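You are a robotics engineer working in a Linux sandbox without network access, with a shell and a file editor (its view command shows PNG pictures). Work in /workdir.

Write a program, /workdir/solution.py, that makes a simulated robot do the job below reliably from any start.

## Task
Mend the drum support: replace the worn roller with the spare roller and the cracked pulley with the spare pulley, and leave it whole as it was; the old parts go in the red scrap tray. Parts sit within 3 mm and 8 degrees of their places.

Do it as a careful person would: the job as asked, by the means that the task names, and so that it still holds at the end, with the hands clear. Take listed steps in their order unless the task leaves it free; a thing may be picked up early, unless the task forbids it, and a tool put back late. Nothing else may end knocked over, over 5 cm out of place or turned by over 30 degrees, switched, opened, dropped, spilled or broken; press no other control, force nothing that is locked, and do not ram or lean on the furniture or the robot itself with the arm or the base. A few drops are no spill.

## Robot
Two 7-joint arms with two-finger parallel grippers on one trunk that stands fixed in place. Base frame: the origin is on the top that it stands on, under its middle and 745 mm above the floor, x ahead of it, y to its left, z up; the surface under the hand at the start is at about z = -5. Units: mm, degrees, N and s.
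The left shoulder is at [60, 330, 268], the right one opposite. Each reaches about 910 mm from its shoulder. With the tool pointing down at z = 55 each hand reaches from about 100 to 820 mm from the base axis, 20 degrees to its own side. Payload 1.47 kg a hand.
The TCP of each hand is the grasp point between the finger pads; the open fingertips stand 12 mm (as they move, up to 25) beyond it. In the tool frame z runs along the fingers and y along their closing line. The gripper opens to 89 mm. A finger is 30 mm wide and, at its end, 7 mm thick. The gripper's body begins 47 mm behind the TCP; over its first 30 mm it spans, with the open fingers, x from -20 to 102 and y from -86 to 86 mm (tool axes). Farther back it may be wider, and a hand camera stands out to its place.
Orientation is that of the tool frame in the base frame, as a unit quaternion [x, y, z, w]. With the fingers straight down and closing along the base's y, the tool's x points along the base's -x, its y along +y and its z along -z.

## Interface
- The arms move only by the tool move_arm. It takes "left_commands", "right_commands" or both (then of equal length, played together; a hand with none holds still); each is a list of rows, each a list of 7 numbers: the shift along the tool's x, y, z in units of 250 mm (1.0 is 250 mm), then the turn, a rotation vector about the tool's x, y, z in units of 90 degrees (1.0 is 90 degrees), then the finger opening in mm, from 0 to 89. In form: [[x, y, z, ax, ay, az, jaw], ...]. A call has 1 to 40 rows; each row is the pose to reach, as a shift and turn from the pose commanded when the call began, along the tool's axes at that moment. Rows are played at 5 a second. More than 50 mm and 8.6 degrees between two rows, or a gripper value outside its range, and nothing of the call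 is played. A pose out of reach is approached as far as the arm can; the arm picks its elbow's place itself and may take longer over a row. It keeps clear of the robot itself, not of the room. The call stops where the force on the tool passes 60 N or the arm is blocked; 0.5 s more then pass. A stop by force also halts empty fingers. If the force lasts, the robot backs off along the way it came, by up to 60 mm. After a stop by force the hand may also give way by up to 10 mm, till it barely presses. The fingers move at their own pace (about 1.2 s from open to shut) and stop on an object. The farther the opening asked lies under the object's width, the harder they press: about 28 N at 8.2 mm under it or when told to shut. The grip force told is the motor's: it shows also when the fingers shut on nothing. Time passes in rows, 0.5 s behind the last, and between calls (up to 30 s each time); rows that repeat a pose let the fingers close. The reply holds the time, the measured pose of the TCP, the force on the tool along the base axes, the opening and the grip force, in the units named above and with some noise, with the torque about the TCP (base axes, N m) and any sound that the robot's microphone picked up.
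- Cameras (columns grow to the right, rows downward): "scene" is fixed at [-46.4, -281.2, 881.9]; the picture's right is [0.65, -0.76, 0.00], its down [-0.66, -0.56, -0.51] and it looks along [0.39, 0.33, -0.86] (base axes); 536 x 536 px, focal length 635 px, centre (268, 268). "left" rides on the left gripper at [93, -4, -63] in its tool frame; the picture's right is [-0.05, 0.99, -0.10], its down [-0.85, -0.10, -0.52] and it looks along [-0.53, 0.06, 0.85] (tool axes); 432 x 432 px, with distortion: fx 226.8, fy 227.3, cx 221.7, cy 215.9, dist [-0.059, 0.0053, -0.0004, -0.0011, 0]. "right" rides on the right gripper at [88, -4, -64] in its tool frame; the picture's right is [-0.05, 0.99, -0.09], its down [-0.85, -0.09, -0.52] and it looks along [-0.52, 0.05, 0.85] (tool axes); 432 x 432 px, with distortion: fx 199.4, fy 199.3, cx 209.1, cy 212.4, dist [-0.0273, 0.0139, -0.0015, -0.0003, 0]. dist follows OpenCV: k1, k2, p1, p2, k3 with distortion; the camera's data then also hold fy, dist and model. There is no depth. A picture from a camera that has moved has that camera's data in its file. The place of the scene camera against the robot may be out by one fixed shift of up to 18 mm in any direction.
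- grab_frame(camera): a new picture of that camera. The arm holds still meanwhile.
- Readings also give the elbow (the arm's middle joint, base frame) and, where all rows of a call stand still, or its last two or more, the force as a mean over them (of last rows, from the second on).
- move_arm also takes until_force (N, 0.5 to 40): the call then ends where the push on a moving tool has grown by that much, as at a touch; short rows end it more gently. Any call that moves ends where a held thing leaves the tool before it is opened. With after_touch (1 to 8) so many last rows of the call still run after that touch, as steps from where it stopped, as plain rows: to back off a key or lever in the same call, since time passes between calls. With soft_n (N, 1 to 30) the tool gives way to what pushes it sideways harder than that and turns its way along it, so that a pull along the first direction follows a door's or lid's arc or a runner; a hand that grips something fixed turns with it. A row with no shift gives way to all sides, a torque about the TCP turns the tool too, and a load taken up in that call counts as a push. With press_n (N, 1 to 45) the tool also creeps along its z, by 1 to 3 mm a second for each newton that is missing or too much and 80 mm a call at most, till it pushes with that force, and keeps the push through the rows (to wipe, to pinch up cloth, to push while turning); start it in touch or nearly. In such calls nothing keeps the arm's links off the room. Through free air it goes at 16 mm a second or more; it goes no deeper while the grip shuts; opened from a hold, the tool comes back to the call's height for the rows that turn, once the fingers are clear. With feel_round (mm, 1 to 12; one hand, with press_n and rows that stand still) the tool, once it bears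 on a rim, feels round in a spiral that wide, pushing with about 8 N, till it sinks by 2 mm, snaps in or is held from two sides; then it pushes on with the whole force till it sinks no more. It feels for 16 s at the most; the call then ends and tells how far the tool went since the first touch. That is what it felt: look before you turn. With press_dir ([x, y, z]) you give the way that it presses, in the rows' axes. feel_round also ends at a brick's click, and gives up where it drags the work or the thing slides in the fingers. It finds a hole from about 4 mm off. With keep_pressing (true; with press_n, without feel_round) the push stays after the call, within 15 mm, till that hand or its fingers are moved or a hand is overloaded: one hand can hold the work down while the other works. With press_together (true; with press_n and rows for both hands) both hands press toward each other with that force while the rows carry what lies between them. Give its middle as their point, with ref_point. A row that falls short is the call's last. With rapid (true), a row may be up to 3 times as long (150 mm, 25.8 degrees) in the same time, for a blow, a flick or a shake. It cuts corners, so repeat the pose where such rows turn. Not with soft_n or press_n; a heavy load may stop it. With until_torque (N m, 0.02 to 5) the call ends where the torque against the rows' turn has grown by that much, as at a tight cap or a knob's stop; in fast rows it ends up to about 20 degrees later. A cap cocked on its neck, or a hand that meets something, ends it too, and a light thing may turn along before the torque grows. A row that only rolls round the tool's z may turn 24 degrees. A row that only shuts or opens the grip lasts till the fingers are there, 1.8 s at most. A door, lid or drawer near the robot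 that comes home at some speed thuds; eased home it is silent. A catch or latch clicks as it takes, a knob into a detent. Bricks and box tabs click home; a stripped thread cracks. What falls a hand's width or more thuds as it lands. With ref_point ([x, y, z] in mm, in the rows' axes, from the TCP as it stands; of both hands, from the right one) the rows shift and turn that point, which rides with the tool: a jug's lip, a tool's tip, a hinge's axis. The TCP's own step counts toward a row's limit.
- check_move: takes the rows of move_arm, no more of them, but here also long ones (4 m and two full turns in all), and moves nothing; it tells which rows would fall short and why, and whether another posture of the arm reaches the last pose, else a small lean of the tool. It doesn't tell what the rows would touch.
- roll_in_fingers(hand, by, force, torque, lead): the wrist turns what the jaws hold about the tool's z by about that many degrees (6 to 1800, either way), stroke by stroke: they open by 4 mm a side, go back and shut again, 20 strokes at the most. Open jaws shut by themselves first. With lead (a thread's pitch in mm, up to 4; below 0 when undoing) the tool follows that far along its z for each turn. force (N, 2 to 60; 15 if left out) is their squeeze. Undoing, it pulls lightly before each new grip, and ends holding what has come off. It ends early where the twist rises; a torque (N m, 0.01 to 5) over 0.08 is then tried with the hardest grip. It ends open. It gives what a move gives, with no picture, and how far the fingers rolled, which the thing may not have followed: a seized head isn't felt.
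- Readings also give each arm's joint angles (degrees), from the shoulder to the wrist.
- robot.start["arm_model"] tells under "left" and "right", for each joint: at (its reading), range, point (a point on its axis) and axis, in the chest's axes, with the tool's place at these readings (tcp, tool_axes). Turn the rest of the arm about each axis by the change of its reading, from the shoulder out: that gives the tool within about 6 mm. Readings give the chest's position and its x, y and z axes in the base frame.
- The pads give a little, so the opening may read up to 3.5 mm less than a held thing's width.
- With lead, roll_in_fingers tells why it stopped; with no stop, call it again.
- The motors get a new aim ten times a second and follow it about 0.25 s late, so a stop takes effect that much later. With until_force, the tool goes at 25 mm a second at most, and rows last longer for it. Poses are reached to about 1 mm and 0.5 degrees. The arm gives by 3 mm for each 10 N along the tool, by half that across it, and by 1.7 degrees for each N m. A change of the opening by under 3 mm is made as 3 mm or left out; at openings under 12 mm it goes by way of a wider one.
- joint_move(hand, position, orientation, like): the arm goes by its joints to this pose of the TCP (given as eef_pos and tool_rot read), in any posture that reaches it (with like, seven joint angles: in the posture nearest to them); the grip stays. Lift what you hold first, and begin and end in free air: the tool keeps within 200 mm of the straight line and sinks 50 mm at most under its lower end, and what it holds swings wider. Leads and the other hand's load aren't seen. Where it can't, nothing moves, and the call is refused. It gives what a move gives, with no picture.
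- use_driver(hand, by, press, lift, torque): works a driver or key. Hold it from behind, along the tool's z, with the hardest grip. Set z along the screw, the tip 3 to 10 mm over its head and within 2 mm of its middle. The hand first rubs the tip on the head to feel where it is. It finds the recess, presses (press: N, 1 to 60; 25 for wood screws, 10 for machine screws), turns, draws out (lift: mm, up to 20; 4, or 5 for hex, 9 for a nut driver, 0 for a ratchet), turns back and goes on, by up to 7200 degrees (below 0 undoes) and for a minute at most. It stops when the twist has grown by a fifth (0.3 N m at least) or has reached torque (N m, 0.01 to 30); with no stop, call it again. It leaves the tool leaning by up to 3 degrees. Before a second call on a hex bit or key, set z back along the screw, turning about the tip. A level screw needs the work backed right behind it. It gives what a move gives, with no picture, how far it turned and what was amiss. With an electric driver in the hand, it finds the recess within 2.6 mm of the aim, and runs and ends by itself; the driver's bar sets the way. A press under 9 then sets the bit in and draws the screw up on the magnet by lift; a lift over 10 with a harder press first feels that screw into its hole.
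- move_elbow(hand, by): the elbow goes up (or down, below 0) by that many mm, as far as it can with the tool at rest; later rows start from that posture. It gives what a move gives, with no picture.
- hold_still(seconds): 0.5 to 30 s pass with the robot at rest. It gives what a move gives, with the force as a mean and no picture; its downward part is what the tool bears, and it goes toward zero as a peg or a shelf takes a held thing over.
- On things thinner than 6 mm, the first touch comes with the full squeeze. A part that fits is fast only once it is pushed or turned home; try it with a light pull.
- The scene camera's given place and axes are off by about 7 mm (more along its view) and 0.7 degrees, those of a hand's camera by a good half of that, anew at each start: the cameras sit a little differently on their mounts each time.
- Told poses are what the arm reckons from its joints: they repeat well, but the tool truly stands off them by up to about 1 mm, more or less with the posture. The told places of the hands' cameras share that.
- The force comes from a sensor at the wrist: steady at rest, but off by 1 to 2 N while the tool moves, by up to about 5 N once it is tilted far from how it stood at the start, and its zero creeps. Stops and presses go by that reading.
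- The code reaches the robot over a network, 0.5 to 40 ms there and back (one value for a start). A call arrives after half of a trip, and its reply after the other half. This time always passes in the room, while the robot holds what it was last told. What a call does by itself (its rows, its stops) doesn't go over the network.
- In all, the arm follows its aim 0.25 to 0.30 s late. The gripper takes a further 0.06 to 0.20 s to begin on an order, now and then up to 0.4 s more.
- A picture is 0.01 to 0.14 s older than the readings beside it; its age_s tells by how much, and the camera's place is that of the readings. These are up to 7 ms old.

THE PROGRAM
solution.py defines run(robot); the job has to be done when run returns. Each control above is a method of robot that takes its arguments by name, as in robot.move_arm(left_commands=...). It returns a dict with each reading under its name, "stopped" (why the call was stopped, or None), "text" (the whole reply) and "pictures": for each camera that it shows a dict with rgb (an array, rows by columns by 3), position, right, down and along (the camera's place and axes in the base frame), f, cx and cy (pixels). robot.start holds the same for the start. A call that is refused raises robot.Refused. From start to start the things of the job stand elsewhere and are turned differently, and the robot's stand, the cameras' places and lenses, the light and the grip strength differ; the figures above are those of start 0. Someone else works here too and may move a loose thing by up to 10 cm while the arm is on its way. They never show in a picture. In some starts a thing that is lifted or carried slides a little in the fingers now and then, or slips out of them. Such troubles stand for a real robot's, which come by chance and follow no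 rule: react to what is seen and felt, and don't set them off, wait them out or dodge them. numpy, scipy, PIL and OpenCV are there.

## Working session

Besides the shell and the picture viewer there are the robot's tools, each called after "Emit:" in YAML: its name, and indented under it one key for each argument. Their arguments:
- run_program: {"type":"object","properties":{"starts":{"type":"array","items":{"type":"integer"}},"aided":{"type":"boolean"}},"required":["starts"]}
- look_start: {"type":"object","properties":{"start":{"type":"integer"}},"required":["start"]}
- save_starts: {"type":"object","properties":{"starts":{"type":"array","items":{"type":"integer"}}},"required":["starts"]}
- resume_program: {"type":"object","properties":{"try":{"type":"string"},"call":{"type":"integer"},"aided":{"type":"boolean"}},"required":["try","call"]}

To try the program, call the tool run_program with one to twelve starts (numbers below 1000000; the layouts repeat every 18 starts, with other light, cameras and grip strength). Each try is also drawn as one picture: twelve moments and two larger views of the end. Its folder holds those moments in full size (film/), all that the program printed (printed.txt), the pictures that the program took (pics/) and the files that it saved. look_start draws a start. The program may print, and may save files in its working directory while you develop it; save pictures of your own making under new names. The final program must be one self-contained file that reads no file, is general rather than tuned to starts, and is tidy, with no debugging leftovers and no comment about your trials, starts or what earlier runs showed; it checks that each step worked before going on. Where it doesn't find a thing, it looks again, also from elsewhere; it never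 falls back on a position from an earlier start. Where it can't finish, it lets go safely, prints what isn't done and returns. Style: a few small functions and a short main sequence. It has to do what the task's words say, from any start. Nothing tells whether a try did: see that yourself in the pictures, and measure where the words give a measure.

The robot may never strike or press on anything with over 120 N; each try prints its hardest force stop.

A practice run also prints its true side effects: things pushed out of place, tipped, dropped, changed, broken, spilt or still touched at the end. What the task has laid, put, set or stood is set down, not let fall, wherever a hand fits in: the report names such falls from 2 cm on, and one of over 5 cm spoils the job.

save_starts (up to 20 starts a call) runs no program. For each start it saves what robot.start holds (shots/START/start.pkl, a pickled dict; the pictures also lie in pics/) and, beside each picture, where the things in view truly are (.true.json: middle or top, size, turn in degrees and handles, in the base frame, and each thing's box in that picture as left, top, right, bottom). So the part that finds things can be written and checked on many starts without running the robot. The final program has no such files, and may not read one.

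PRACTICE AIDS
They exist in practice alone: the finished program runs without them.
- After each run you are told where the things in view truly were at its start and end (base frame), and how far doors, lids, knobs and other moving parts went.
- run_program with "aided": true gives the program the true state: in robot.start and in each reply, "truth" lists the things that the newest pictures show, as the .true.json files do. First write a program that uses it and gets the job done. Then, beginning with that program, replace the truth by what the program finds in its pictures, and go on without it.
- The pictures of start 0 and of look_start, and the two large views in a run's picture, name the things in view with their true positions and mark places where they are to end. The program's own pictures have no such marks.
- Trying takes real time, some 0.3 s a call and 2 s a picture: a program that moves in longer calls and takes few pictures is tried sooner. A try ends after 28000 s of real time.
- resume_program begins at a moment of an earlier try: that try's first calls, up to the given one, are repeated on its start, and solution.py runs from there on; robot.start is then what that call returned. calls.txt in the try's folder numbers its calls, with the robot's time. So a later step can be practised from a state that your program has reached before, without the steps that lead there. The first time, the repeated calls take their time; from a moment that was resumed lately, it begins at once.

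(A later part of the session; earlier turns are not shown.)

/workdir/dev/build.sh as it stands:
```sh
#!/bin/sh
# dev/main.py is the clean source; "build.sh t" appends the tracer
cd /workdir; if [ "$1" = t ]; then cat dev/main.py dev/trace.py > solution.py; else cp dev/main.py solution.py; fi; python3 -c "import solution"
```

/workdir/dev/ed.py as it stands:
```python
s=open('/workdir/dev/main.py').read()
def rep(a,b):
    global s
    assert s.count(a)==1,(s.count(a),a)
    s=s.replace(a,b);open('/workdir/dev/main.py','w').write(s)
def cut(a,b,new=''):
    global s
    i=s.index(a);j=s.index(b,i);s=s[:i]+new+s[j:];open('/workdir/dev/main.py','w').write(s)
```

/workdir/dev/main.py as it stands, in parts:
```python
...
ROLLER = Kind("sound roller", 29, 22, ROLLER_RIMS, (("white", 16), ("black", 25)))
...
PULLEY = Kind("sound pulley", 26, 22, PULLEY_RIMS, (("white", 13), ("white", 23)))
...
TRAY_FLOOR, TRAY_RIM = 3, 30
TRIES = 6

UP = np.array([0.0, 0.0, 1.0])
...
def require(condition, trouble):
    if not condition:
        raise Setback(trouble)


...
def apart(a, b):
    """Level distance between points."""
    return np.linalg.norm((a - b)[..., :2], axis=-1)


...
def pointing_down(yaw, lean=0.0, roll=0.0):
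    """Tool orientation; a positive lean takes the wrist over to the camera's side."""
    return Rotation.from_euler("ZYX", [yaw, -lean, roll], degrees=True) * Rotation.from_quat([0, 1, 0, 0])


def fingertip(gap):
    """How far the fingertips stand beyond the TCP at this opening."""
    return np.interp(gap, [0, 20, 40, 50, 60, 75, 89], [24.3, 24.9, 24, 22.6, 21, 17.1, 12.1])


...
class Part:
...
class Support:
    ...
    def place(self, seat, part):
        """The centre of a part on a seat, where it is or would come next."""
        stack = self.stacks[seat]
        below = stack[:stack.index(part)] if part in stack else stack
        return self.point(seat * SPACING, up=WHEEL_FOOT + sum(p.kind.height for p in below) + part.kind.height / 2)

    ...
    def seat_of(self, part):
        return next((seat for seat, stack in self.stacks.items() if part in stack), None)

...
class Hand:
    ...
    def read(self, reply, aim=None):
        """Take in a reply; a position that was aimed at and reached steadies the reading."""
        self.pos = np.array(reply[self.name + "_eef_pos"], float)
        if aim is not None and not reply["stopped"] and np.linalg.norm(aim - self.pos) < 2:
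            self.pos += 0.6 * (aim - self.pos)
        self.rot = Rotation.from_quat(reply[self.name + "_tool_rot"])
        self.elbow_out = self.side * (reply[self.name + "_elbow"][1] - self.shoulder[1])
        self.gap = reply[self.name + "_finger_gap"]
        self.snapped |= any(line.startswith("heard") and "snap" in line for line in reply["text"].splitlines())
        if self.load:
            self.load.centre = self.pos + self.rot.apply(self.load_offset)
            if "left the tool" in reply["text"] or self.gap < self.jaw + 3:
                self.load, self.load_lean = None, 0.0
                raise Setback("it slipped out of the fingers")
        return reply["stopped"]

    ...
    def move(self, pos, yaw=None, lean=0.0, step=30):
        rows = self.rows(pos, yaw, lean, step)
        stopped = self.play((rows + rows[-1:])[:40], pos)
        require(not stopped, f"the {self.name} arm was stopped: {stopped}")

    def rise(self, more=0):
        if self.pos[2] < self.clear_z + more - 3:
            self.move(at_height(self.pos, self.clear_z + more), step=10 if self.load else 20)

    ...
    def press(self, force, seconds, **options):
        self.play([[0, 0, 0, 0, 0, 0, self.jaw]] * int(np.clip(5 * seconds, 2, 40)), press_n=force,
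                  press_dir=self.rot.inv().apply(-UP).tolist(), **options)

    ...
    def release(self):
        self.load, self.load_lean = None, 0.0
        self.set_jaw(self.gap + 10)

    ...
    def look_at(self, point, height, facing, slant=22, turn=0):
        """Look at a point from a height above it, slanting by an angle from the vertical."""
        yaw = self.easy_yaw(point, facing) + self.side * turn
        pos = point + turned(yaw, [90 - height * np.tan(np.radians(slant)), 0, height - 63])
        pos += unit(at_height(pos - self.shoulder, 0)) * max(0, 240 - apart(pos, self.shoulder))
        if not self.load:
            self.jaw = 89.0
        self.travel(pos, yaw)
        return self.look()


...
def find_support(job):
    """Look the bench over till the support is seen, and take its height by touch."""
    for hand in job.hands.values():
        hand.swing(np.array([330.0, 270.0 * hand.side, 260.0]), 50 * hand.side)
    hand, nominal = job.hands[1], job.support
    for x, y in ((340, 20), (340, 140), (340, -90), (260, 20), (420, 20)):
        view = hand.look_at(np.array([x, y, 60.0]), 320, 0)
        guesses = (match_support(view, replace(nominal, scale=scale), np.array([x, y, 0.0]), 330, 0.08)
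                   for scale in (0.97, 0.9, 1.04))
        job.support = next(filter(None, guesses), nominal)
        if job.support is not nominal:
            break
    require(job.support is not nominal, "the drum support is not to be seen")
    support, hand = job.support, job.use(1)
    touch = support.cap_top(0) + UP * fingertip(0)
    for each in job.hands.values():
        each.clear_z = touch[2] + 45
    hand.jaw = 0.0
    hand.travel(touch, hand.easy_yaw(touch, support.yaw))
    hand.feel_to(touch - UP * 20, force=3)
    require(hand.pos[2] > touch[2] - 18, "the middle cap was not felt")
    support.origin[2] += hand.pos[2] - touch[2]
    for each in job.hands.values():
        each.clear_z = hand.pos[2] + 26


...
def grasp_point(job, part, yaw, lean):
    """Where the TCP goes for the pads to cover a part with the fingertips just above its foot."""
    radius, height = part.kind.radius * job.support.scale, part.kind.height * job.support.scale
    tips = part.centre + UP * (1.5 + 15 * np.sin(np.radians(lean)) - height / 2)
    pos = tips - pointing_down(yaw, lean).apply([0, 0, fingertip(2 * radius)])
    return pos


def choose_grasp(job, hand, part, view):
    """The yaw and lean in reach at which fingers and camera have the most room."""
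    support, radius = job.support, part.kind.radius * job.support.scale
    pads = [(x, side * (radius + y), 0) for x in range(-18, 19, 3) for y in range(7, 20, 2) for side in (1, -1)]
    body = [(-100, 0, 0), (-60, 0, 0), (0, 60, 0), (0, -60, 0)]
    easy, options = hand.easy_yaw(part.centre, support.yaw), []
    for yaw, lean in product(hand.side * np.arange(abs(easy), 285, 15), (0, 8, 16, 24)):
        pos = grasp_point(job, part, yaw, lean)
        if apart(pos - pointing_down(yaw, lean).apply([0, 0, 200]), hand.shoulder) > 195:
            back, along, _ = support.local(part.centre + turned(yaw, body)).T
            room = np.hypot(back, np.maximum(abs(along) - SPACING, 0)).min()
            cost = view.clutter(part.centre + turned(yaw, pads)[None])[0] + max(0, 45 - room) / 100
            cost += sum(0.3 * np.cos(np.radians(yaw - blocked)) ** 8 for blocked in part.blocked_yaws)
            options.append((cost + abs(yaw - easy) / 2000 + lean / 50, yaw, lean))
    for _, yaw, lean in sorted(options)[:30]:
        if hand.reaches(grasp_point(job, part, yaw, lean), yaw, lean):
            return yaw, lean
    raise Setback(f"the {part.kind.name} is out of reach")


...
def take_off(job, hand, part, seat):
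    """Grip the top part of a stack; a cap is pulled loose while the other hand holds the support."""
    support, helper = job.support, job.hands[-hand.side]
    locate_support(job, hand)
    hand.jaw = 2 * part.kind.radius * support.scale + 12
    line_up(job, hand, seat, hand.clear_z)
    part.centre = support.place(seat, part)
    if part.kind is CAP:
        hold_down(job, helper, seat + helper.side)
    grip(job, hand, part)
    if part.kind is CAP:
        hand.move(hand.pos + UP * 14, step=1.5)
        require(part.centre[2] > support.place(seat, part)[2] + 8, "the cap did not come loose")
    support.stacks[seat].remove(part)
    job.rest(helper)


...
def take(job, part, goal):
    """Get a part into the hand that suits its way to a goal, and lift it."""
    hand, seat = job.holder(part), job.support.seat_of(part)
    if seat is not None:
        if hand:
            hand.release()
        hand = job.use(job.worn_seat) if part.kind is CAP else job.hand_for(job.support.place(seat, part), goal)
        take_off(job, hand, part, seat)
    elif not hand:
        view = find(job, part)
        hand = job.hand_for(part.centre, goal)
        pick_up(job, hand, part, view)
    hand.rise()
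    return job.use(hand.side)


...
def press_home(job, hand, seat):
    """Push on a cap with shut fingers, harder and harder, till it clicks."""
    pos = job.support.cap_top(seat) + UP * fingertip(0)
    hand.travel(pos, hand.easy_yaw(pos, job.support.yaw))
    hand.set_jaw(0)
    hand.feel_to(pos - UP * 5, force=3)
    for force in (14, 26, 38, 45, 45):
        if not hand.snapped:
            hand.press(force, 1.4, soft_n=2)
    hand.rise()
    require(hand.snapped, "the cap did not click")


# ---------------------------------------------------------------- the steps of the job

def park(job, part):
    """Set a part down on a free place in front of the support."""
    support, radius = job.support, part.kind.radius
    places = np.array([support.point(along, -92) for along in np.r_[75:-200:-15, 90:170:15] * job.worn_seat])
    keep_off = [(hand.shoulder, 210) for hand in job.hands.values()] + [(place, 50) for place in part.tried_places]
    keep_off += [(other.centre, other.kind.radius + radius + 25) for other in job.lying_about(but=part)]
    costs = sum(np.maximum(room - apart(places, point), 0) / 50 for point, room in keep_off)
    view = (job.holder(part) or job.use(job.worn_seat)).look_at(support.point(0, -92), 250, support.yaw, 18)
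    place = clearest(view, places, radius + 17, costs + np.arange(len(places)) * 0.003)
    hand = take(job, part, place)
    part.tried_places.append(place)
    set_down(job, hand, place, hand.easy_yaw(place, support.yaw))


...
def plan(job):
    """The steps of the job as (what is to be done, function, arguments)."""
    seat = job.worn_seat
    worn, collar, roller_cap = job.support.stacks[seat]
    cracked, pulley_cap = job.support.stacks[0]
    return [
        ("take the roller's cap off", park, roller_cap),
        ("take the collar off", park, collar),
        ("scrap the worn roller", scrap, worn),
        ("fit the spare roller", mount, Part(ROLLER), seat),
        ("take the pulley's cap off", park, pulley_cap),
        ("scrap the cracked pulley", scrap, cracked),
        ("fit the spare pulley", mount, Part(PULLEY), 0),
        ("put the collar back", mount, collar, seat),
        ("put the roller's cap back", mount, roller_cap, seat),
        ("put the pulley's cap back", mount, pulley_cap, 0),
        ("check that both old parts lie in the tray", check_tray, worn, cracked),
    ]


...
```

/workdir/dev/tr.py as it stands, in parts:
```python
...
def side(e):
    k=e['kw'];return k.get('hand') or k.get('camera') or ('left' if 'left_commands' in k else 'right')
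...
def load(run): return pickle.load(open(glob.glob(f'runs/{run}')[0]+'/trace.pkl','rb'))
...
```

```bash
cd /workdir && python3 dev/tr.py 016_start24 64 78; python3 dev/tr.py 016_start24 295 300;  python3 dev/tr.py 016_start24 328 336; python3 - <<'E'
import sys; sys.path[:0]=['dev']
from tr import *
for run in ('016_start24','016_start23','016_start22'):
  L=load(run);last=None
  for i,e in enumerate(L):
    for t in e['r'].get('truth',[]):
        if 'support' in t['name'] and e['call']=='grab_frame':
            c=(t.get('centre') or t.get('top'),t.get('yaw'))
            if c!=last: print(run,i+1,e['where'][-50:],t['name'],c);last=c
E
```

```text
64 swing>move r [361.9 -61.6 163.5] F [ 0.4 -0.3  0.5] g 0.0  
65 travel>move r [362.1 -61.5 134.5] F [0.3 0.2 0.4] g 0.0  
66 hold_down>feel_to r [362.7 -60.8  99.4] F [ 0.2 -0.2  1. ] g 0.0 {'until_force': 3} 
67 hold_down>press r [362.4 -60.9  98.5] F [-2.9  0.3 31.4] g 0.0 {'press_n': 30} 
68 grip>feel_to l [375.5  35.2  89. ] F [ 0.2 -0.3 -0.1] g 42.0 {'until_force': 5} 
69 grip>set_jaw l [375.7  34.8  89.3] F [ 1.  -1.7  0.2] g 29.5  
70 take_off>grip>look l [363.5 -64.2   7.1] -7.09 
71 take_off>move l [375.3  35.4 102.7] F [ 0.  -0.1  0. ] g 29.5  ['heard: pop']
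72 rise>move r [358.5 -62.8 148. ] F [ 0.3 -0.5  0. ] g 0.0  
73 rest>swing r [ 374.9 -378.4  240. ] F [-0.1  0.5  0.1] g 0.0  
74 rise>move l [375.3  34.9 122.4] F [ 0.   0.1 -0.2] g 29.5  
75 travel>move l [280.7  23.1 121.7] F [0.1 0.2 0.1] g 29.5  
76 set_down>feel_to l [281.4  23.2  33.8] F [ 0.1 -0.4 -0.1] g 29.5 {'until_force': 4} 
77 release>set_jaw l [281.4  23.2  33.7] F [ 0.1 -0.2 -0.3] g 39.6  
78 rise>move l [280.8  22.7 122.2] F [ 0.3 -0.2 -0.3] g 39.6  
295 press_home>press l [374.5  35.4 106.2] F [-0.3  2.  38.2] g 0.0 {'press_n': 38} ['heard: snap']
296 rise>move l [371.9  38.  106.8] F [ 5.3 -5.  10.3] g 0.0  
297 rise>move l [367.   42.5 113.1] F [ 0.2 -0.3 -0.2] g 88.8  
298 travel>move l [416.8  57.2 180. ] F [ 0.4 -0.3 -0.3] g 88.8  
299 mount>look_at>look l [362.9 -64.3   7.1] -6.92 
300 travel>swing l [305.1 -47.8 164.5] F [ 0.5 -0.2 -0.4] g 88.8  
328 press_home>press l [361.6 -62.6  95.4] F [ 0.7  0.4 44.1] g 0.0 {'press_n': 45} ['heard: snap']
329 rise>move l [355.4 -54.1  96. ] F [ 2.6 -3.   4.3] g 0.0  
330 rise>move l [354.5 -52.  117.8] F [ 0.4  0.1 -0.2] g 88.8  
331 travel>move l [403.7 -40.5 168.3] F [ 0.1 -0.2 -0.2] g 88.8  
332 mount>look_at>look l [362.1 -63.    7.1] -7.04 
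333 travel>swing l [412.7 278.4 166.3] F [ 0.5 -0.1 -0.2] g 88.8  
334 travel>move l [413.1 278.  166.4] F [ 0.3  0.3 -0.5] g 88.8  
335 search>look_at>look l [362.1 -63.    7.1] -7.04 
336 travel>move l [409.  221.4 274.7] F [ 0.3  0.  -0.5] g 88.8  
016_start24 5 survey>find_support>look_at>look support roller ([349.0, -163.0, 40.0], -98.0)
016_start24 5 survey>find_support>look_at>look drum support ([368.0, -65.0, 42.0], -98.0)
016_start24 12 survey>calibrate>look_at>look support roller ([349.0, -163.0, 40.0], -98.0)
016_start24 12 survey>calibrate>look_at>look drum support ([368.0, -65.0, 42.0], -98.0)
016_start24 15 survey>calibrate>look_at>look support roller ([349.0, -163.0, 40.0], -98.0)
016_start24 15 survey>calibrate>look_at>look drum support ([368.0, -65.0, 42.0], -98.0)
016_start24 18 survey>calibrate>look_at>look support roller ([349.0, -163.0, 40.0], -98.0)
016_start24 18 survey>calibrate>look_at>look drum support ([368.0, -65.0, 42.0], -98.0)
016_start24 20 survey>calibrate>look_at>look support roller ([349.0, -163.0, 40.0], -98.0)
016_start24 20 survey>calibrate>look_at>look drum support ([368.0, -65.0, 42.0], -98.0)
016_start24 24 survey>calibrate>look_at>look support roller ([349.0, -163.0, 40.0], -98.0)
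016_start24 24 survey>calibrate>look_at>look drum support ([368.0, -65.0, 42.0], -98.0)
016_start24 28 survey>calibrate>look_at>look support roller ([349.0, -163.0, 40.0], -98.0)
016_start24 28 survey>calibrate>look_at>look drum support ([368.0, -65.0, 42.0], -98.0)
016_start24 30 survey>calibrate>look_at>look support roller ([349.0, -163.0, 40.0], -98.0)
016_start24 30 survey>calibrate>look_at>look drum support ([368.0, -65.0, 42.0], -98.0)
016_start24 34 survey>calibrate>look_at>look support roller ([349.0, -163.0, 40.0], -98.0)
016_start24 34 survey>calibrate>look_at>look drum support ([368.0, -65.0, 42.0], -98.0)
016_start24 37 survey>calibrate>look_at>look support roller ([349.0, -163.0, 40.0], -98.0)
016_start24 37 survey>calibrate>look_at>look drum support ([368.0, -65.0, 42.0], -98.0)
016_start24 40 survey>calibrate>look_at>look support roller ([349.0, -163.0, 40.0], -98.0)
016_start24 40 survey>calibrate>look_at>look drum support ([368.0, -65.0, 42.0], -98.0)
016_start24 42 survey>calibrate>look_at>look support roller ([349.0, -163.0, 40.0], -98.0)
016_start24 42 survey>calibrate>look_at>look drum support ([368.0, -65.0, 42.0], -98.0)
016_start24 46 survey>calibrate>look_at>look support roller ([349.0, -163.0, 40.0], -98.0)
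016_start24 46 survey>calibrate>look_at>look drum support ([368.0, -65.0, 42.0], -98.0)
016_start24 50 survey>calibrate>look_at>look support roller ([349.0, -163.0, 40.0], -98.0)
016_start24 50 survey>calibrate>look_at>look drum support ([368.0, -65.0, 42.0], -98.0)
016_start24 52 survey>calibrate>look_at>look support roller ([349.0, -163.0, 40.0], -98.0)
016_start24 52 survey>calibrate>look_at>look drum support ([368.0, -65.0, 42.0], -98.0)
016_start24 57 _run_code>park>look_at>look support roller ([349.0, -163.0, 40.0], -98.0)
016_start24 57 _run_code>park>look_at>look drum support ([368.0, -65.0, 42.0], -98.0)
016_start24 59 park>take>take_off>locate_support>look_at>look support roller ([349.0, -163.0, 40.0], -98.0)
016_start24 59 park>take>take_off>locate_support>look_at>look drum support ([368.0, -65.0, 42.0], -98.0)
016_start24 62 park>take>take_off>line_up>look support roller ([349.0, -163.0, 40.0], -98.0)
016_start24 62 park>take>take_off>line_up>look drum support ([368.0, -65.0, 42.0], -98.0)
016_start24 70 park>take>take_off>grip>look support roller ([349.0, -163.0, 40.0], -98.0)
016_start24 70 park>take>take_off>grip>look drum support ([368.0, -65.0, 42.0], -98.0)
016_start24 80 _run_code>park>look_at>look support roller ([349.0, -163.0, 40.0], -98.0)
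016_start24 80 _run_code>park>look_at>look drum support ([368.0, -65.0, 42.0], -98.0)
016_start24 82 park>take>take_off>locate_support>look_at>look support roller ([349.0, -163.0, 40.0], -98.0)
016_start24 82 park>take>take_off>locate_support>look_at>look drum support ([368.0, -65.0, 42.0], -98.0)
016_start24 85 park>take>take_off>line_up>look support roller ([349.0, -163.0, 40.0], -98.0)
016_start24 85 park>take>take_off>line_up>look drum support ([368.0, -65.0, 42.0], -98.0)
016_start24 89 park>take>take_off>grip>look support roller ([349.0, -163.0, 40.0], -98.0)
016_start24 89 park>take>take_off>grip>look drum support ([368.0, -65.0, 42.0], -98.0)
016_start24 100 scrap>find_tray>search>look_at>look support roller ([349.0, -163.0, 40.0], -98.0)
016_start24 100 scrap>find_tray>search>look_at>look drum support ([368.0, -65.0, 42.0], -98.0)
016_start24 102 scrap>find_tray>look_at>look support roller ([349.0, -163.0, 40.0], -98.0)
016_start24 102 scrap>find_tray>look_at>look drum support ([368.0, -65.0, 42.0], -98.0)
016_start24 105 scrap>take>take_off>locate_support>look_at>look support roller ([349.0, -163.0, 40.0], -98.0)
016_start24 105 scrap>take>take_off>locate_support>look_at>look drum support ([368.0, -65.0, 42.0], -98.0)
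016_start24 108 scrap>take>take_off>line_up>look support roller ([349.0, -163.0, 40.0], -98.0)
016_start24 108 scrap>take>take_off>line_up>look drum support ([368.0, -65.0, 42.0], -98.0)
016_start24 112 scrap>take>take_off>grip>look support roller ([349.0, -163.0, 40.0], -98.0)
016_start24 112 scrap>take>take_off>grip>look drum support ([368.0, -65.0, 42.0], -98.0)
016_start24 123 scrap>in_tray>find>search>look_at>look support roller ([349.0, -163.0, 40.0], -98.0)
016_start24 123 scrap>in_tray>find>search>look_at>look drum support ([368.0, -65.0, 42.0], -98.0)
016_start24 125 scrap>in_tray>find_tray>search>look_at>look support roller ([349.0, -163.0, 40.0], -98.0)
016_start24 125 scrap>in_tray>find_tray>search>look_at>look drum support ([368.0, -65.0, 42.0], -98.0)
016_start24 128 mount>take>find>search>look_at>look support roller ([349.0, -163.0, 40.0], -98.0)
016_start24 128 mount>take>find>search>look_at>look drum support ([368.0, -65.0, 42.0], -98.0)
016_start24 131 mount>take>find>look_at>look support roller ([349.0, -163.0, 40.0], -98.0)
016_start24 131 mount>take>find>look_at>look drum support ([368.0, -65.0, 42.0], -98.0)
016_start24 136 mount>take>pick_up>look support roller ([349.0, -163.0, 40.0], -98.0)
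016_start24 136 mount>take>pick_up>look drum support ([368.0, -65.0, 42.0], -98.0)
016_start24 140 mount>take>pick_up>grip>look support roller ([349.0, -163.0, 40.0], -98.0)
016_start24 140 mount>take>pick_up>grip>look drum support ([368.0, -65.0, 42.0], -98.0)
016_start24 145 mount>thread>locate_support>look_at>look support roller ([349.0, -163.0, 40.0], -98.0)
016_start24 145 mount>thread>locate_support>look_at>look drum support ([368.0, -65.0, 42.0], -98.0)
016_start24 150 mount>thread>line_up>look support roller ([349.0, -163.0, 40.0], -98.0)
016_start24 150 mount>thread>line_up>look drum support ([368.0, -65.0, 42.0], -98.0)
016_start24 157 _run_code>mount>look_at>look support roller ([349.0, -163.0, 40.0], -98.0)
016_start24 157 _run_code>mount>look_at>look drum support ([368.0, -65.0, 42.0], -98.0)
016_start24 162 _run_code>park>look_at>look support roller ([349.0, -163.0, 40.0], -98.0)
016_start24 162 _run_code>park>look_at>look drum support ([368.0, -65.0, 42.0], -98.0)
016_start24 164 park>take>take_off>locate_support>look_at>look support roller ([349.0, -163.0, 40.0], -98.0)
016_start24 164 park>take>take_off>locate_support>look_at>look drum support ([368.0, -65.0, 42.0], -98.0)
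016_start24 167 park>take>take_off>line_up>look support roller ([349.0, -163.0, 40.0], -98.0)
016_start24 167 park>take>take_off>line_up>look drum support ([368.0, -65.0, 42.0], -98.0)
016_start24 175 park>take>take_off>grip>look support roller ([349.0, -163.0, 40.0], -98.0)
016_start24 175 park>take>take_off>grip>look drum support ([368.0, -65.0, 42.0], -98.0)
016_start24 187 scrap>find_tray>search>look_at>look support roller ([349.0, -163.0, 40.0], -98.0)
016_start24 187 scrap>find_tray>search>look_at>look drum support ([368.0, -65.0, 42.0], -98.0)
016_start24 190 scrap>take>take_off>locate_support>look_at>look support roller ([349.0, -163.0, 40.0], -98.0)
016_start24 190 scrap>take>take_off>locate_support>look_at>look drum support ([368.0, -65.0, 42.0], -98.0)
016_start24 193 scrap>take>take_off>line_up>look support roller ([349.0, -163.0, 40.0], -98.0)
016_start24 193 scrap>take>take_off>line_up>look drum support ([368.0, -65.0, 42.0], -98.0)
016_start24 197 scrap>take>take_off>grip>look support roller ([349.0, -163.0, 40.0], -98.0)
016_start24 197 scrap>take>take_off>grip>look drum support ([368.0, -65.0, 42.0], -98.0)
016_start24 208 scrap>in_tray>find>search>look_at>look support roller ([349.0, -163.0, 40.0], -98.0)
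016_start24 208 scrap>in_tray>find>search>look_at>look drum support ([368.0, -65.0, 42.0], -98.0)
016_start24 210 scrap>in_tray>find_tray>search>look_at>look support roller ([349.0, -163.0, 40.0], -98.0)
016_start24 210 scrap>in_tray>find_tray>search>look_at>look drum support ([368.0, -65.0, 42.0], -98.0)
016_start24 213 mount>take>find>search>look_at>look support roller ([349.0, -163.0, 40.0], -98.0)
016_start24 213 mount>take>find>search>look_at>look drum support ([368.0, -65.0, 42.0], -98.0)
016_start24 216 mount>take>find>look_at>look support roller ([349.0, -163.0, 40.0], -98.0)
016_start24 216 mount>take>find>look_at>look drum support ([368.0, -65.0, 42.0], -98.0)
016_start24 221 mount>take>pick_up>look support roller ([349.0, -163.0, 40.0], -98.0)
016_start24 221 mount>take>pick_up>look drum support ([368.0, -65.0, 42.0], -98.0)
016_start24 225 mount>take>pick_up>grip>look support roller ([349.0, -163.0, 40.0], -98.0)
016_start24 225 mount>take>pick_up>grip>look drum support ([368.0, -65.0, 42.0], -98.0)
016_start24 230 mount>thread>locate_support>look_at>look support roller ([349.0, -163.0, 40.0], -98.0)
016_start24 230 mount>thread>locate_support>look_at>look drum support ([368.0, -65.0, 42.0], -98.0)
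016_start24 233 mount>thread>line_up>look support roller ([349.0, -163.0, 40.0], -98.0)
016_start24 233 mount>thread>line_up>look drum support ([368.0, -65.0, 42.0], -98.0)
016_start24 239 _run_code>mount>look_at>look support roller ([349.0, -163.0, 40.0], -98.0)
016_start24 239 _run_code>mount>look_at>look drum support ([368.0, -65.0, 42.0], -98.0)
016_start24 243 mount>take>find>search>look_at>look support roller ([349.0, -163.0, 40.0], -98.0)
016_start24 243 mount>take>find>search>look_at>look drum support ([368.0, -65.0, 42.0], -98.0)
016_start24 249 mount>take>pick_up>look support roller ([349.0, -163.0, 40.0], -98.0)
016_start24 249 mount>take>pick_up>look drum support ([368.0, -65.0, 42.0], -98.0)
016_start24 253 mount>take>pick_up>grip>look support roller ([349.0, -163.0, 40.0], -98.0)
016_start24 253 mount>take>pick_up>grip>look drum support ([368.0, -65.0, 42.0], -98.0)
016_start24 258 mount>thread>locate_support>look_at>look support roller ([349.0, -163.0, 40.0], -98.0)
016_start24 258 mount>thread>locate_support>look_at>look drum support ([368.0, -65.0, 42.0], -98.0)
016_start24 261 mount>thread>line_up>look support roller ([349.0, -163.0, 40.0], -98.0)
016_start24 261 mount>thread>line_up>look drum support ([368.0, -65.0, 42.0], -98.0)
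016_start24 267 _run_code>mount>look_at>look support roller ([349.0, -163.0, 40.0], -98.0)
016_start24 267 _run_code>mount>look_at>look drum support ([368.0, -65.0, 42.0], -98.0)
016_start24 269 mount>take>find>search>look_at>look support roller ([349.0, -163.0, 40.0], -98.0)
016_start24 269 mount>take>find>search>look_at>look drum support ([368.0, -65.0, 42.0], -98.0)
016_start24 273 mount>take>pick_up>look support roller ([349.0, -163.0, 40.0], -98.0)
016_start24 273 mount>take>pick_up>look drum support ([368.0, -65.0, 42.0], -98.0)
016_start24 277 mount>take>pick_up>grip>look support roller ([349.0, -163.0, 40.0], -98.0)
016_start24 277 mount>take>pick_up>grip>look drum support ([368.0, -65.0, 42.0], -98.0)
016_start24 282 mount>thread>locate_support>look_at>look support roller ([349.0, -163.0, 40.0], -98.0)
016_start24 282 mount>thread>locate_support>look_at>look drum support ([368.0, -65.0, 42.0], -98.0)
016_start24 285 mount>thread>line_up>look support roller ([349.0, -163.0, 40.0], -98.0)
016_start24 285 mount>thread>line_up>look drum support ([368.0, -65.0, 42.0], -98.0)
016_start24 299 _run_code>mount>look_at>look support roller ([349.0, -163.0, 40.0], -98.0)
016_start24 299 _run_code>mount>look_at>look drum support ([368.0, -65.0, 42.0], -98.0)
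016_start24 302 mount>take>find>search>look_at>look support roller ([349.0, -163.0, 40.0], -98.0)
016_start24 302 mount>take>find>search>look_at>look drum support ([368.0, -65.0, 42.0], -98.0)
016_start24 305 mount>take>pick_up>look support roller ([349.0, -163.0, 40.0], -98.0)
016_start24 305 mount>take>pick_up>look drum support ([368.0, -65.0, 42.0], -98.0)
016_start24 309 mount>take>pick_up>grip>look support roller ([349.0, -163.0, 40.0], -98.0)
016_start24 309 mount>take>pick_up>grip>look drum support ([368.0, -65.0, 42.0], -98.0)
016_start24 314 mount>thread>locate_support>look_at>look support roller ([349.0, -163.0, 40.0], -98.0)
016_start24 314 mount>thread>locate_support>look_at>look drum support ([368.0, -65.0, 42.0], -98.0)
< truncated lines 171-338 >
...5.0, 32.0], -73.0)
016_start23 352 check_tray>in_tray>find_tray>search>look_at>look support roller ([370.0, 35.0, 31.0], -73.0)
016_start23 352 check_tray>in_tray>find_tray>search>look_at>look drum support ([347.0, 125.0, 32.0], -73.0)
016_start22 5 survey>find_support>look_at>look support roller ([295.0, -157.0, 32.0], -95.0)
016_start22 5 survey>find_support>look_at>look drum support ([308.0, -64.0, 34.0], -95.0)
016_start22 12 survey>calibrate>look_at>look support roller ([295.0, -157.0, 32.0], -95.0)
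016_start22 12 survey>calibrate>look_at>look drum support ([308.0, -64.0, 34.0], -95.0)
016_start22 15 survey>calibrate>look_at>look support roller ([295.0, -157.0, 32.0], -95.0)
016_start22 15 survey>calibrate>look_at>look drum support ([308.0, -64.0, 34.0], -95.0)
016_start22 18 survey>calibrate>look_at>look support roller ([295.0, -157.0, 32.0], -95.0)
016_start22 18 survey>calibrate>look_at>look drum support ([308.0, -64.0, 34.0], -95.0)
016_start22 20 survey>calibrate>look_at>look support roller ([295.0, -157.0, 32.0], -95.0)
016_start22 20 survey>calibrate>look_at>look drum support ([308.0, -64.0, 34.0], -95.0)
016_start22 24 survey>calibrate>look_at>look support roller ([295.0, -157.0, 32.0], -95.0)
016_start22 24 survey>calibrate>look_at>look drum support ([308.0, -64.0, 34.0], -95.0)
016_start22 28 survey>calibrate>look_at>look support roller ([295.0, -157.0, 32.0], -95.0)
016_start22 28 survey>calibrate>look_at>look drum support ([308.0, -64.0, 34.0], -95.0)
016_start22 30 survey>calibrate>look_at>look support roller ([295.0, -157.0, 32.0], -95.0)
016_start22 30 survey>calibrate>look_at>look drum support ([308.0, -64.0, 34.0], -95.0)
016_start22 35 survey>calibrate>look_at>look support roller ([295.0, -157.0, 32.0], -95.0)
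016_start22 35 survey>calibrate>look_at>look drum support ([308.0, -64.0, 34.0], -95.0)
016_start22 38 survey>calibrate>look_at>look support roller ([295.0, -157.0, 32.0], -95.0)
016_start22 38 survey>calibrate>look_at>look drum support ([308.0, -64.0, 34.0], -95.0)
016_start22 41 survey>calibrate>look_at>look support roller ([295.0, -157.0, 32.0], -95.0)
016_start22 41 survey>calibrate>look_at>look drum support ([308.0, -64.0, 34.0], -95.0)
016_start22 43 survey>calibrate>look_at>look support roller ([295.0, -157.0, 32.0], -95.0)
016_start22 43 survey>calibrate>look_at>look drum support ([308.0, -64.0, 34.0], -95.0)
016_start22 47 survey>calibrate>look_at>look support roller ([295.0, -157.0, 32.0], -95.0)
016_start22 47 survey>calibrate>look_at>look drum support ([308.0, -64.0, 34.0], -95.0)
016_start22 51 survey>calibrate>look_at>look support roller ([295.0, -157.0, 32.0], -95.0)
016_start22 51 survey>calibrate>look_at>look drum support ([308.0, -64.0, 34.0], -95.0)
016_start22 53 survey>calibrate>look_at>look support roller ([295.0, -157.0, 32.0], -95.0)
016_start22 53 survey>calibrate>look_at>look drum support ([308.0, -64.0, 34.0], -95.0)
016_start22 58 _run_code>park>look_at>look support roller ([295.0, -157.0, 32.0], -95.0)
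016_start22 58 _run_code>park>look_at>look drum support ([308.0, -64.0, 34.0], -95.0)
016_start22 60 park>take>take_off>locate_support>look_at>look support roller ([295.0, -157.0, 32.0], -95.0)
016_start22 60 park>take>take_off>locate_support>look_at>look drum support ([308.0, -64.0, 34.0], -95.0)
016_start22 63 park>take>take_off>line_up>look support roller ([295.0, -157.0, 32.0], -95.0)
016_start22 63 park>take>take_off>line_up>look drum support ([308.0, -64.0, 34.0], -95.0)
016_start22 71 park>take>take_off>grip>look support roller ([295.0, -157.0, 32.0], -95.0)
016_start22 71 park>take>take_off>grip>look drum support ([308.0, -64.0, 34.0], -95.0)
016_start22 83 _run_code>park>look_at>look support roller ([295.0, -157.0, 32.0], -95.0)
016_start22 83 _run_code>park>look_at>look drum support ([308.0, -64.0, 34.0], -95.0)
016_start22 85 park>take>take_off>locate_support>look_at>look support roller ([295.0, -157.0, 32.0], -95.0)
016_start22 85 park>take>take_off>locate_support>look_at>look drum support ([308.0, -64.0, 34.0], -95.0)
016_start22 88 park>take>take_off>line_up>look support roller ([295.0, -157.0, 32.0], -95.0)
016_start22 88 park>take>take_off>line_up>look drum support ([308.0, -64.0, 34.0], -95.0)
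016_start22 92 park>take>take_off>grip>look support roller ([295.0, -157.0, 32.0], -95.0)
016_start22 92 park>take>take_off>grip>look drum support ([308.0, -64.0, 34.0], -95.0)
016_start22 103 scrap>find_tray>search>look_at>look support roller ([295.0, -157.0, 32.0], -95.0)
016_start22 103 scrap>find_tray>search>look_at>look drum support ([308.0, -64.0, 34.0], -95.0)
016_start22 105 scrap>find_tray>look_at>look support roller ([295.0, -157.0, 32.0], -95.0)
016_start22 105 scrap>find_tray>look_at>look drum support ([308.0, -64.0, 34.0], -95.0)
016_start22 108 scrap>take>take_off>locate_support>look_at>look support roller ([295.0, -157.0, 32.0], -95.0)
016_start22 108 scrap>take>take_off>locate_support>look_at>look drum support ([308.0, -64.0, 34.0], -95.0)
016_start22 111 scrap>take>take_off>line_up>look support roller ([295.0, -157.0, 32.0], -95.0)
016_start22 111 scrap>take>take_off>line_up>look drum support ([308.0, -64.0, 34.0], -95.0)
016_start22 115 scrap>take>take_off>grip>look support roller ([295.0, -157.0, 32.0], -95.0)
016_start22 115 scrap>take>take_off>grip>look drum support ([308.0, -64.0, 34.0], -95.0)
016_start22 126 scrap>in_tray>find>search>look_at>look support roller ([295.0, -157.0, 32.0], -95.0)
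016_start22 126 scrap>in_tray>find>search>look_at>look drum support ([308.0, -64.0, 34.0], -95.0)
016_start22 128 scrap>in_tray>find_tray>search>look_at>look support roller ([295.0, -157.0, 32.0], -95.0)
016_start22 128 scrap>in_tray>find_tray>search>look_at>look drum support ([308.0, -64.0, 34.0], -95.0)
016_start22 131 mount>take>find>search>look_at>look support roller ([295.0, -157.0, 32.0], -95.0)
016_start22 131 mount>take>find>search>look_at>look drum support ([308.0, -64.0, 34.0], -95.0)
016_start22 133 mount>take>find>look_at>look support roller ([295.0, -157.0, 32.0], -95.0)
016_start22 133 mount>take>find>look_at>look drum support ([308.0, -64.0, 34.0], -95.0)
016_start22 136 mount>take>pick_up>look support roller ([295.0, -157.0, 32.0], -95.0)
016_start22 136 mount>take>pick_up>look drum support ([308.0, -64.0, 34.0], -95.0)
016_start22 141 mount>take>find>search>look_at>look support roller ([295.0, -157.0, 32.0], -95.0)
016_start22 141 mount>take>find>search>look_at>look drum support ([308.0, -64.0, 34.0], -95.0)
016_start22 143 mount>take>find>look_at>look support roller ([295.0, -157.0, 32.0], -95.0)
016_start22 143 mount>take>find>look_at>look drum support ([308.0, -64.0, 34.0], -95.0)
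016_start22 147 mount>take>pick_up>look support roller ([295.0, -157.0, 32.0], -95.0)
016_start22 147 mount>take>pick_up>look drum support ([308.0, -64.0, 34.0], -95.0)
016_start22 151 mount>take>pick_up>grip>look support roller ([295.0, -157.0, 32.0], -95.0)
016_start22 151 mount>take>pick_up>grip>look drum support ([308.0, -64.0, 34.0], -95.0)
016_start22 156 mount>thread>locate_support>look_at>look support roller ([295.0, -157.0, 32.0], -95.0)
016_start22 156 mount>thread>locate_support>look_at>look drum support ([308.0, -64.0, 34.0], -95.0)
016_start22 159 mount>thread>line_up>look support roller ([295.0, -157.0, 32.0], -95.0)
016_start22 159 mount>thread>line_up>look drum support ([308.0, -64.0, 34.0], -95.0)
016_start22 165 _run_code>mount>look_at>look support roller ([295.0, -157.0, 32.0], -95.0)
016_start22 165 _run_code>mount>look_at>look drum support ([308.0, -64.0, 34.0], -95.0)
016_start22 170 _run_code>park>look_at>look support roller ([295.0, -157.0, 32.0], -95.0)
016_start22 170 _run_code>park>look_at>look drum support ([308.0, -64.0, 34.0], -95.0)
016_start22 172 park>take>take_off>locate_support>look_at>look support roller ([295.0, -157.0, 32.0], -95.0)
016_start22 172 park>take>take_off>locate_support>look_at>look drum support ([308.0, -64.0, 34.0], -95.0)
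016_start22 175 park>take>take_off>line_up>look support roller ([295.0, -157.0, 32.0], -95.0)
016_start22 175 park>take>take_off>line_up>look drum support ([308.0, -64.0, 34.0], -95.0)
016_start22 183 park>take>take_off>grip>look support roller ([295.0, -157.0, 32.0], -95.0)
016_start22 183 park>take>take_off>grip>look drum support ([308.0, -64.0, 34.0], -95.0)
016_start22 195 scrap>find_tray>search>look_at>look support roller ([295.0, -157.0, 32.0], -95.0)
016_start22 195 scrap>find_tray>search>look_at>look drum support ([308.0, -64.0, 34.0], -95.0)
016_start22 198 scrap>take>take_off>locate_support>look_at>look support roller ([295.0, -157.0, 32.0], -95.0)
016_start22 198 scrap>take>take_off>locate_support>look_at>look drum support ([308.0, -64.0, 34.0], -95.0)
016_start22 201 scrap>take>take_off>line_up>look support roller ([295.0, -157.0, 32.0], -95.0)
016_start22 201 scrap>take>take_off>line_up>look drum support ([308.0, -64.0, 34.0], -95.0)
016_start22 205 scrap>take>take_off>grip>look support roller ([295.0, -157.0, 32.0], -95.0)
016_start22 205 scrap>take>take_off>grip>look drum support ([308.0, -64.0, 34.0], -95.0)
016_start22 214 scrap>in_tray>find>search>look_at>look support roller ([295.0, -157.0, 32.0], -95.0)
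016_start22 214 scrap>in_tray>find>search>look_at>look drum support ([308.0, -64.0, 34.0], -95.0)
016_start22 216 scrap>in_tray>find_tray>search>look_at>look support roller ([295.0, -157.0, 32.0], -95.0)
016_start22 216 scrap>in_tray>find_tray>search>look_at>look drum support ([308.0, -64.0, 34.0], -95.0)
016_start22 219 mount>take>find>search>look_at>look support roller ([295.0, -157.0, 32.0], -95.0)
016_start22 219 mount>take>find>search>look_at>look drum support ([308.0, -64.0, 34.0], -95.0)
016_start22 222 mount>take>find>look_at>look support roller ([295.0, -157.0, 32.0], -95.0)
016_start22 222 mount>take>find>look_at>look drum support ([308.0, -64.0, 34.0], -95.0)
016_start22 225 mount>take>pick_up>look support roller ([295.0, -157.0, 32.0], -95.0)
016_start22 225 mount>take>pick_up>look drum support ([308.0, -64.0, 34.0], -95.0)
016_start22 229 mount>take>pick_up>grip>look support roller ([295.0, -157.0, 32.0], -95.0)
016_start22 229 mount>take>pick_up>grip>look drum support ([308.0, -64.0, 34.0], -95.0)
016_start22 234 mount>thread>locate_support>look_at>look support roller ([295.0, -157.0, 32.0], -95.0)
016_start22 234 mount>thread>locate_support>look_at>look drum support ([308.0, -64.0, 34.0], -95.0)
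016_start22 237 mount>thread>line_up>look support roller ([295.0, -157.0, 32.0], -95.0)
016_start22 237 mount>thread>line_up>look drum support ([308.0, -64.0, 34.0], -95.0)
016_start22 243 _run_code>mount>look_at>look support roller ([295.0, -157.0, 32.0], -95.0)
016_start22 243 _run_code>mount>look_at>look drum support ([308.0, -64.0, 34.0], -95.0)
016_start22 248 mount>take>find>search>look_at>look support roller ([295.0, -157.0, 32.0], -95.0)
016_start22 248 mount>take>find>search>look_at>look drum support ([308.0, -64.0, 34.0], -95.0)
016_start22 251 mount>take>pick_up>look support roller ([295.0, -157.0, 32.0], -95.0)
016_start22 251 mount>take>pick_up>look drum support ([308.0, -64.0, 34.0], -95.0)
016_start22 255 mount>take>pick_up>grip>look support roller ([295.0, -157.0, 32.0], -95.0)
016_start22 255 mount>take>pick_up>grip>look drum support ([308.0, -64.0, 34.0], -95.0)
016_start22 260 mount>thread>locate_support>look_at>look support roller ([295.0, -157.0, 32.0], -95.0)
016_start22 260 mount>thread>locate_support>look_at>look drum support ([308.0, -64.0, 34.0], -95.0)
016_start22 263 mount>thread>line_up>look support roller ([295.0, -157.0, 32.0], -95.0)
016_start22 263 mount>thread>line_up>look drum support ([308.0, -64.0, 34.0], -95.0)
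016_start22 269 _run_code>mount>look_at>look support roller ([295.0, -157.0, 32.0], -95.0)
016_start22 269 _run_code>mount>look_at>look drum support ([308.0, -64.0, 34.0], -95.0)
016_start22 273 mount>take>find>search>look_at>look support roller ([295.0, -157.0, 32.0], -95.0)
016_start22 273 mount>take>find>search>look_at>look drum support ([308.0, -64.0, 34.0], -95.0)
016_start22 278 mount>take>pick_up>look support roller ([295.0, -157.0, 32.0], -95.0)
016_start22 278 mount>take>pick_up>look drum support ([308.0, -64.0, 34.0], -95.0)
016_start22 282 mount>take>pick_up>grip>look support roller ([295.0, -157.0, 32.0], -95.0)
016_start22 282 mount>take>pick_up>grip>look drum support ([308.0, -64.0, 34.0], -95.0)
016_start22 287 mount>thread>locate_support>look_at>look support roller ([295.0, -157.0, 32.0], -95.0)
016_start22 287 mount>thread>locate_support>look_at>look drum support ([308.0, -64.0, 34.0], -95.0)
016_start22 290 mount>thread>line_up>look support roller ([295.0, -157.0, 32.0], -95.0)
016_start22 290 mount>thread>line_up>look drum support ([308.0, -64.0, 34.0], -95.0)
016_start22 302 _run_code>mount>look_at>look support roller ([295.0, -157.0, 32.0], -95.0)
016_start22 302 _run_code>mount>look_at>look drum support ([308.0, -64.0, 34.0], -95.0)
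016_start22 304 mount>take>find>search>look_at>look support roller ([295.0, -157.0, 32.0], -95.0)
016_start22 304 mount>take>find>search>look_at>look drum support ([308.0, -64.0, 34.0], -95.0)
016_start22 308 mount>take>pick_up>look support roller ([295.0, -157.0, 32.0], -95.0)
016_start22 308 mount>take>pick_up>look drum support ([308.0, -64.0, 34.0], -95.0)
016_start22 312 mount>take>pick_up>grip>look support roller ([295.0, -157.0, 32.0], -95.0)
016_start22 312 mount>take>pick_up>grip>look drum support ([308.0, -64.0, 34.0], -95.0)
016_start22 317 mount>thread>locate_support>look_at>look support roller ([295.0, -157.0, 32.0], -95.0)
016_start22 317 mount>thread>locate_support>look_at>look drum support ([308.0, -64.0, 34.0], -95.0)
016_start22 320 mount>thread>line_up>look support roller ([295.0, -157.0, 32.0], -95.0)
016_start22 320 mount>thread>line_up>look drum support ([308.0, -64.0, 34.0], -95.0)
016_start22 333 _run_code>mount>look_at>look support roller ([296.0, -157.0, 32.0], -95.0)
016_start22 333 _run_code>mount>look_at>look drum support ([308.0, -64.0, 34.0], -95.0)
016_start22 336 check_tray>in_tray>find>search>look_at>look support roller ([296.0, -157.0, 32.0], -95.0)
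016_start22 336 check_tray>in_tray>find>search>look_at>look drum support ([308.0, -64.0, 34.0], -95.0)
016_start22 338 check_tray>in_tray>find_tray>search>look_at>look support roller ([296.0, -157.0, 32.0], -95.0)
016_start22 338 check_tray>in_tray>find_tray>search>look_at>look drum support ([308.0, -64.0, 34.0], -95.0)
016_start22 340 check_tray>in_tray>find>search>look_at>look support roller ([296.0, -157.0, 32.0], -95.0)
016_start22 340 check_tray>in_tray>find>search>look_at>look drum support ([308.0, -64.0, 34.0], -95.0)
016_start22 342 check_tray>in_tray>find_tray>search>look_at>look support roller ([296.0, -157.0, 32.0], -95.0)
016_start22 342 check_tray>in_tray>find_tray>search>look_at>look drum support ([308.0, -64.0, 34.0], -95.0)
```

```bash
cd /workdir && cat > tmp/e.py <<'E'
import sys; sys.path[:0]=['dev']
from ed import *
rep('''        self.gap = reply[self.name + "_finger_gap"]
''','''        self.gap, self.pull = reply[self.name + "_finger_gap"], -reply[self.name + "_force"][2]
''')
rep('''        require(part.centre[2] > support.place(seat, part)[2] + 8, "the cap did not come loose")
''','''        require(hand.pull < 5, "the cap did not come loose")
''')
rep('''        if hand:
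            hand.release()
        hand = job.use''','''        hand = job.use''')
rep('''            for hand in job.hands.values():
                hand.rise()
            step(job''','''            for hand in job.hands.values():
                if job.support.seat_of(hand.load) is not None:
                    hand.release()
            for hand in job.hands.values():
                hand.rise()
            step(job''')
rep('''            hand.press(force, 1.4, soft_n=2)
    hand.rise()
''','''            hand.press(force, 1.4, soft_n=2)
    if not hand.snapped:
        hand.move(hand.pos - UP * 3)   # about 10 N more than a press can give
    hand.press(2, 3, soft_n=1)         # ease off, so that the fingers do not drag the support
    hand.rise()
''')
rep('''    cracked, pulley_cap = job.support.stacks[0]
''','''    cracked, pulley_cap = job.support.stacks[0]
    spare_roller, spare_pulley = job.spares
''')
rep('mount, Part(ROLLER), seat','mount, spare_roller, seat')
rep('mount, Part(PULLEY), 0','mount, spare_pulley, 0')
rep('''    pos = tips - pointing_down(yaw, lean).apply([0, 0, fingertip(2 * radius)])
    return pos
''','''    return tips - pointing_down(yaw, lean).apply([0, 0, fingertip(2 * radius)])
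''')
E
python3 tmp/e.py && dev/build.sh t && python3 dev/tr.py 016_start22 133 140 && python3 - <<'E'
import sys; sys.path[:0]=['dev']
from tr import *
L=load('016_start22')
for i,e in enumerate(L):
    if 'right_elbow' in e['r'] and e['r']['right_elbow'][1]<-380 and side(e)=='right': print(i+1,e['where'][-35:],e['r']['right_elbow'],e['r']['right_eef_pos'],e['r']['right_joint angles'],np.array(e['kw'].get('like',[])))
L=load('016_start21')
for i,e in enumerate(L):
    if 'right_elbow' in e['r'] and e['r']['left_elbow'][1]>385 and side(e)=='left': print(i+1,e['where'][-35:],e['r']['left_elbow'],e['r']['left_eef_pos'],e['r']['left_joint angles'],np.array(e['kw'].get('like',[])))
E
```

```text
133 find>look_at>look r [302.6 -63.7   1.5] -4.46 
134 pick_up>choose_grasp>reaches r [302.6 -63.7   1.5] -4.46 ['every row is in reach']
135 travel>move r [ 361.6 -330.9  110.8] F [0.2 0.1 0.2] g 65.7  
136 take>pick_up>look r [302.6 -63.7   1.5] -4.46 
137 pick_up>move r [ 362.3 -330.1  111. ] F [0.2 0.1 0.2] g 65.7  
138 grip>feel_to r [ 363.4 -331.1   41.2] F [ 0.  -0.3  2.1] g 66.0 {'until_force': 5} 
139 rise>move r [ 362.4 -331.3  111.3] F [0.4 0.2 0.2] g 65.7  
140 travel>move r [ 379.1 -367.2  158.9] F [0.  0.6 0.2] g 88.8  
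227 mount>take>pick_up>grip>feel_to [-128.9, -484.8, 438.1] [247.5, -408.3, 26.2] [27.4, -56.9, -77.2, 175.9, -74.3, 57.9, -54.7] []
228 mount>take>pick_up>grip>set_jaw [-129.2, -485.0, 437.1] [247.6, -408.4, 26.5] [27.3, -57.0, -77.2, 175.9, -74.4, 57.9, -54.7] []
230 mount>take>rise>move [-172.0, -472.9, 388.1] [247.7, -408.7, 111.3] [22.9, -72.3, -52.4, 172.4, -50.5, 77.0, -60.5] []
231 port>look_at>travel>swing>rise>move [-172.0, -479.9, 379.0] [247.6, -408.5, 151.1] [25.2, -75.3, -44.9, 168.0, -43.1, 83.9, -60.4] []
85 park>look_at>travel>move [-50.9, 394.9, 536.1] [211.6, 76.9, 191.4] [37.9, -35.0, 19.5, 152.7, 12.8, 61.6, -99.0] []
181 park>set_down>travel>move [-94.2, 397.8, 513.8] [205.0, 143.4, 115.9] [31.2, -43.4, 24.8, 170.0, 20.7, 52.6, -110.1] []
184 park>set_down>rise>move [-95.0, 398.9, 513.0] [204.5, 143.9, 116.5] [31.5, -43.8, 24.5, 170.2, 20.6, 52.8, -109.9] []
185 arch>look_at>travel>swing>rise>move [-114.9, 408.0, 496.2] [204.6, 143.7, 156.4] [30.1, -49.3, 22.8, 165.8, 18.8, 62.5, -110.5] []
```

```bash
cd /workdir && python3 - <<'E'
import sys; sys.path[:0]=['dev']
from tr import *
L=load('016_start22')
for i in (133,136,141,143,147):print(i,[(t['name'],t['centre']) for t in L[i-1]['r']['truth'] if t['name']=='spare roller'])
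S=pickle.load(open('shots/0/start.pkl','rb'));m=S['arm_model']['right']
print(m.keys() if isinstance(m,dict) else m)
for j in m['joints']:print(j['range'],np.array(j['point']),round(np.linalg.norm(np.subtract(j['point'],m['tcp']))))
for run in ('016_start7','016_start22','016_start21'):
  L=load(run)
  for i,e in enumerate(L):
    if e['where'].endswith('pick_up>grip>set_jaw') and side(e)=='right':print(run,e['r']['right_eef_pos'],e['r']['right_joint angles'],e['r']['right_elbow'])
E
```

```text
133 [('spare roller', [363.0, -332.0, 11.0])]
136 [('spare roller', [363.0, -332.0, 11.0])]
141 [('spare roller', [345.0, -362.0, 11.0])]
143 [('spare roller', [345.0, -362.0, 11.0])]
147 [('spare roller', [345.0, -362.0, 11.0])]
dict_keys(['at', 'range', 'point', 'axis', 'slides', 'tcp', 'tool_axes'])Traceback (most recent call last):
  File "<stdin>", line 7, in <module>
KeyError: 'joints'
```

```bash
cd /workdir && python3 - <<'E'
import sys; sys.path[:0]=['dev']
from tr import *
S=pickle.load(open('shots/0/start.pkl','rb'));m=S['arm_model']['right']
for r,p in zip(m['range'],m['point']):print(r,np.array(p),round(np.linalg.norm(np.subtract(p,m['tcp']))))
for run in ('016_start7','016_start22','016_start21'):
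  L=load(run)
  for i,e in enumerate(L):
    if e['where'].endswith('pick_up>grip>set_jaw') and side(e)=='right':print(run,e['r']['right_eef_pos'],e['r']['right_joint angles'],e['r']['right_elbow'])
E
```

```text
[-175.0, 175.0] [  60. -330.    0.] 419
[-116.0, 118.0] [  60. -330.    0.] 419
[-175.0, 175.0] [  31.8 -395.1  284.3] 554
[-3.0, 181.0] [  77.1 -370.6  294.4] 516
[-175.0, 175.0] [ 374.6 -190.4  246.3] 258
[-95.0, 178.0] [ 374.6 -190.4  246.3] 258
[-175.0, 175.0] [ 438.2 -148.8  149.3] 150
016_start7 [248.0, -222.7, 27.4] [9.1, -24.7, 31.6, 178.5, 30.8, 26.2, 11.3] [-24.8, -316.1, 552.9]
016_start7 [197.6, -267.9, 32.0] [-3.5, -32.2, 26.8, 179.5, 31.0, 48.3, 9.5] [-54.8, -299.1, 540.9]
016_start22 [345.3, -361.8, 25.0] [-46.4, -9.0, 44.6, 165.8, 18.2, 21.4, -52.6] [81.1, -298.2, 563.1]
016_start22 [247.6, -408.4, 26.5] [27.3, -57.0, -77.2, 175.9, -74.4, 57.9, -54.7] [-129.2, -485.0, 437.1]
016_start21 [363.6, -222.2, 28.6] [-12.3, -1.9, 32.4, 159.2, 2.8, 22.5, -117.2] [100.0, -309.9, 561.9]
016_start21 [280.7, -324.2, 29.2] [-21.8, -24.7, 35.1, 177.5, 32.0, 26.7, -14.7] [-5.9, -270.8, 552.1]
016_start21 [347.9, -149.2, 29.6] [11.3, 1.0, 20.7, 155.8, -0.6, 23.3, -110.9] [109.1, -300.8, 560.1]
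```

```bash
cd /workdir && cat > tmp/e.py <<'E'
import sys; sys.path[:0]=['dev']
from ed import *
rep('''apply([0, 0, 200]), hand.shoulder) > 195:''','''apply([0, 0, WRIST]), hand.shoulder) > FOLDED:''')
rep('''TRIES = 6
''','''WRIST = 258                                  # from the TCP
FOLDED = 217                                 # the wrist comes no nearer to its shoulder
TRIES = 6
''')
rep('''(hand.shoulder, 210) for''','''(hand.shoulder, FOLDED) for''')
rep('''max(0, 240 - apart(pos, self.shoulder))''','''max(0, FOLDED + 23 - apart(pos, self.shoulder))''')
E
python3 tmp/e.py && dev/build.sh t
```

```text
(no output)
```

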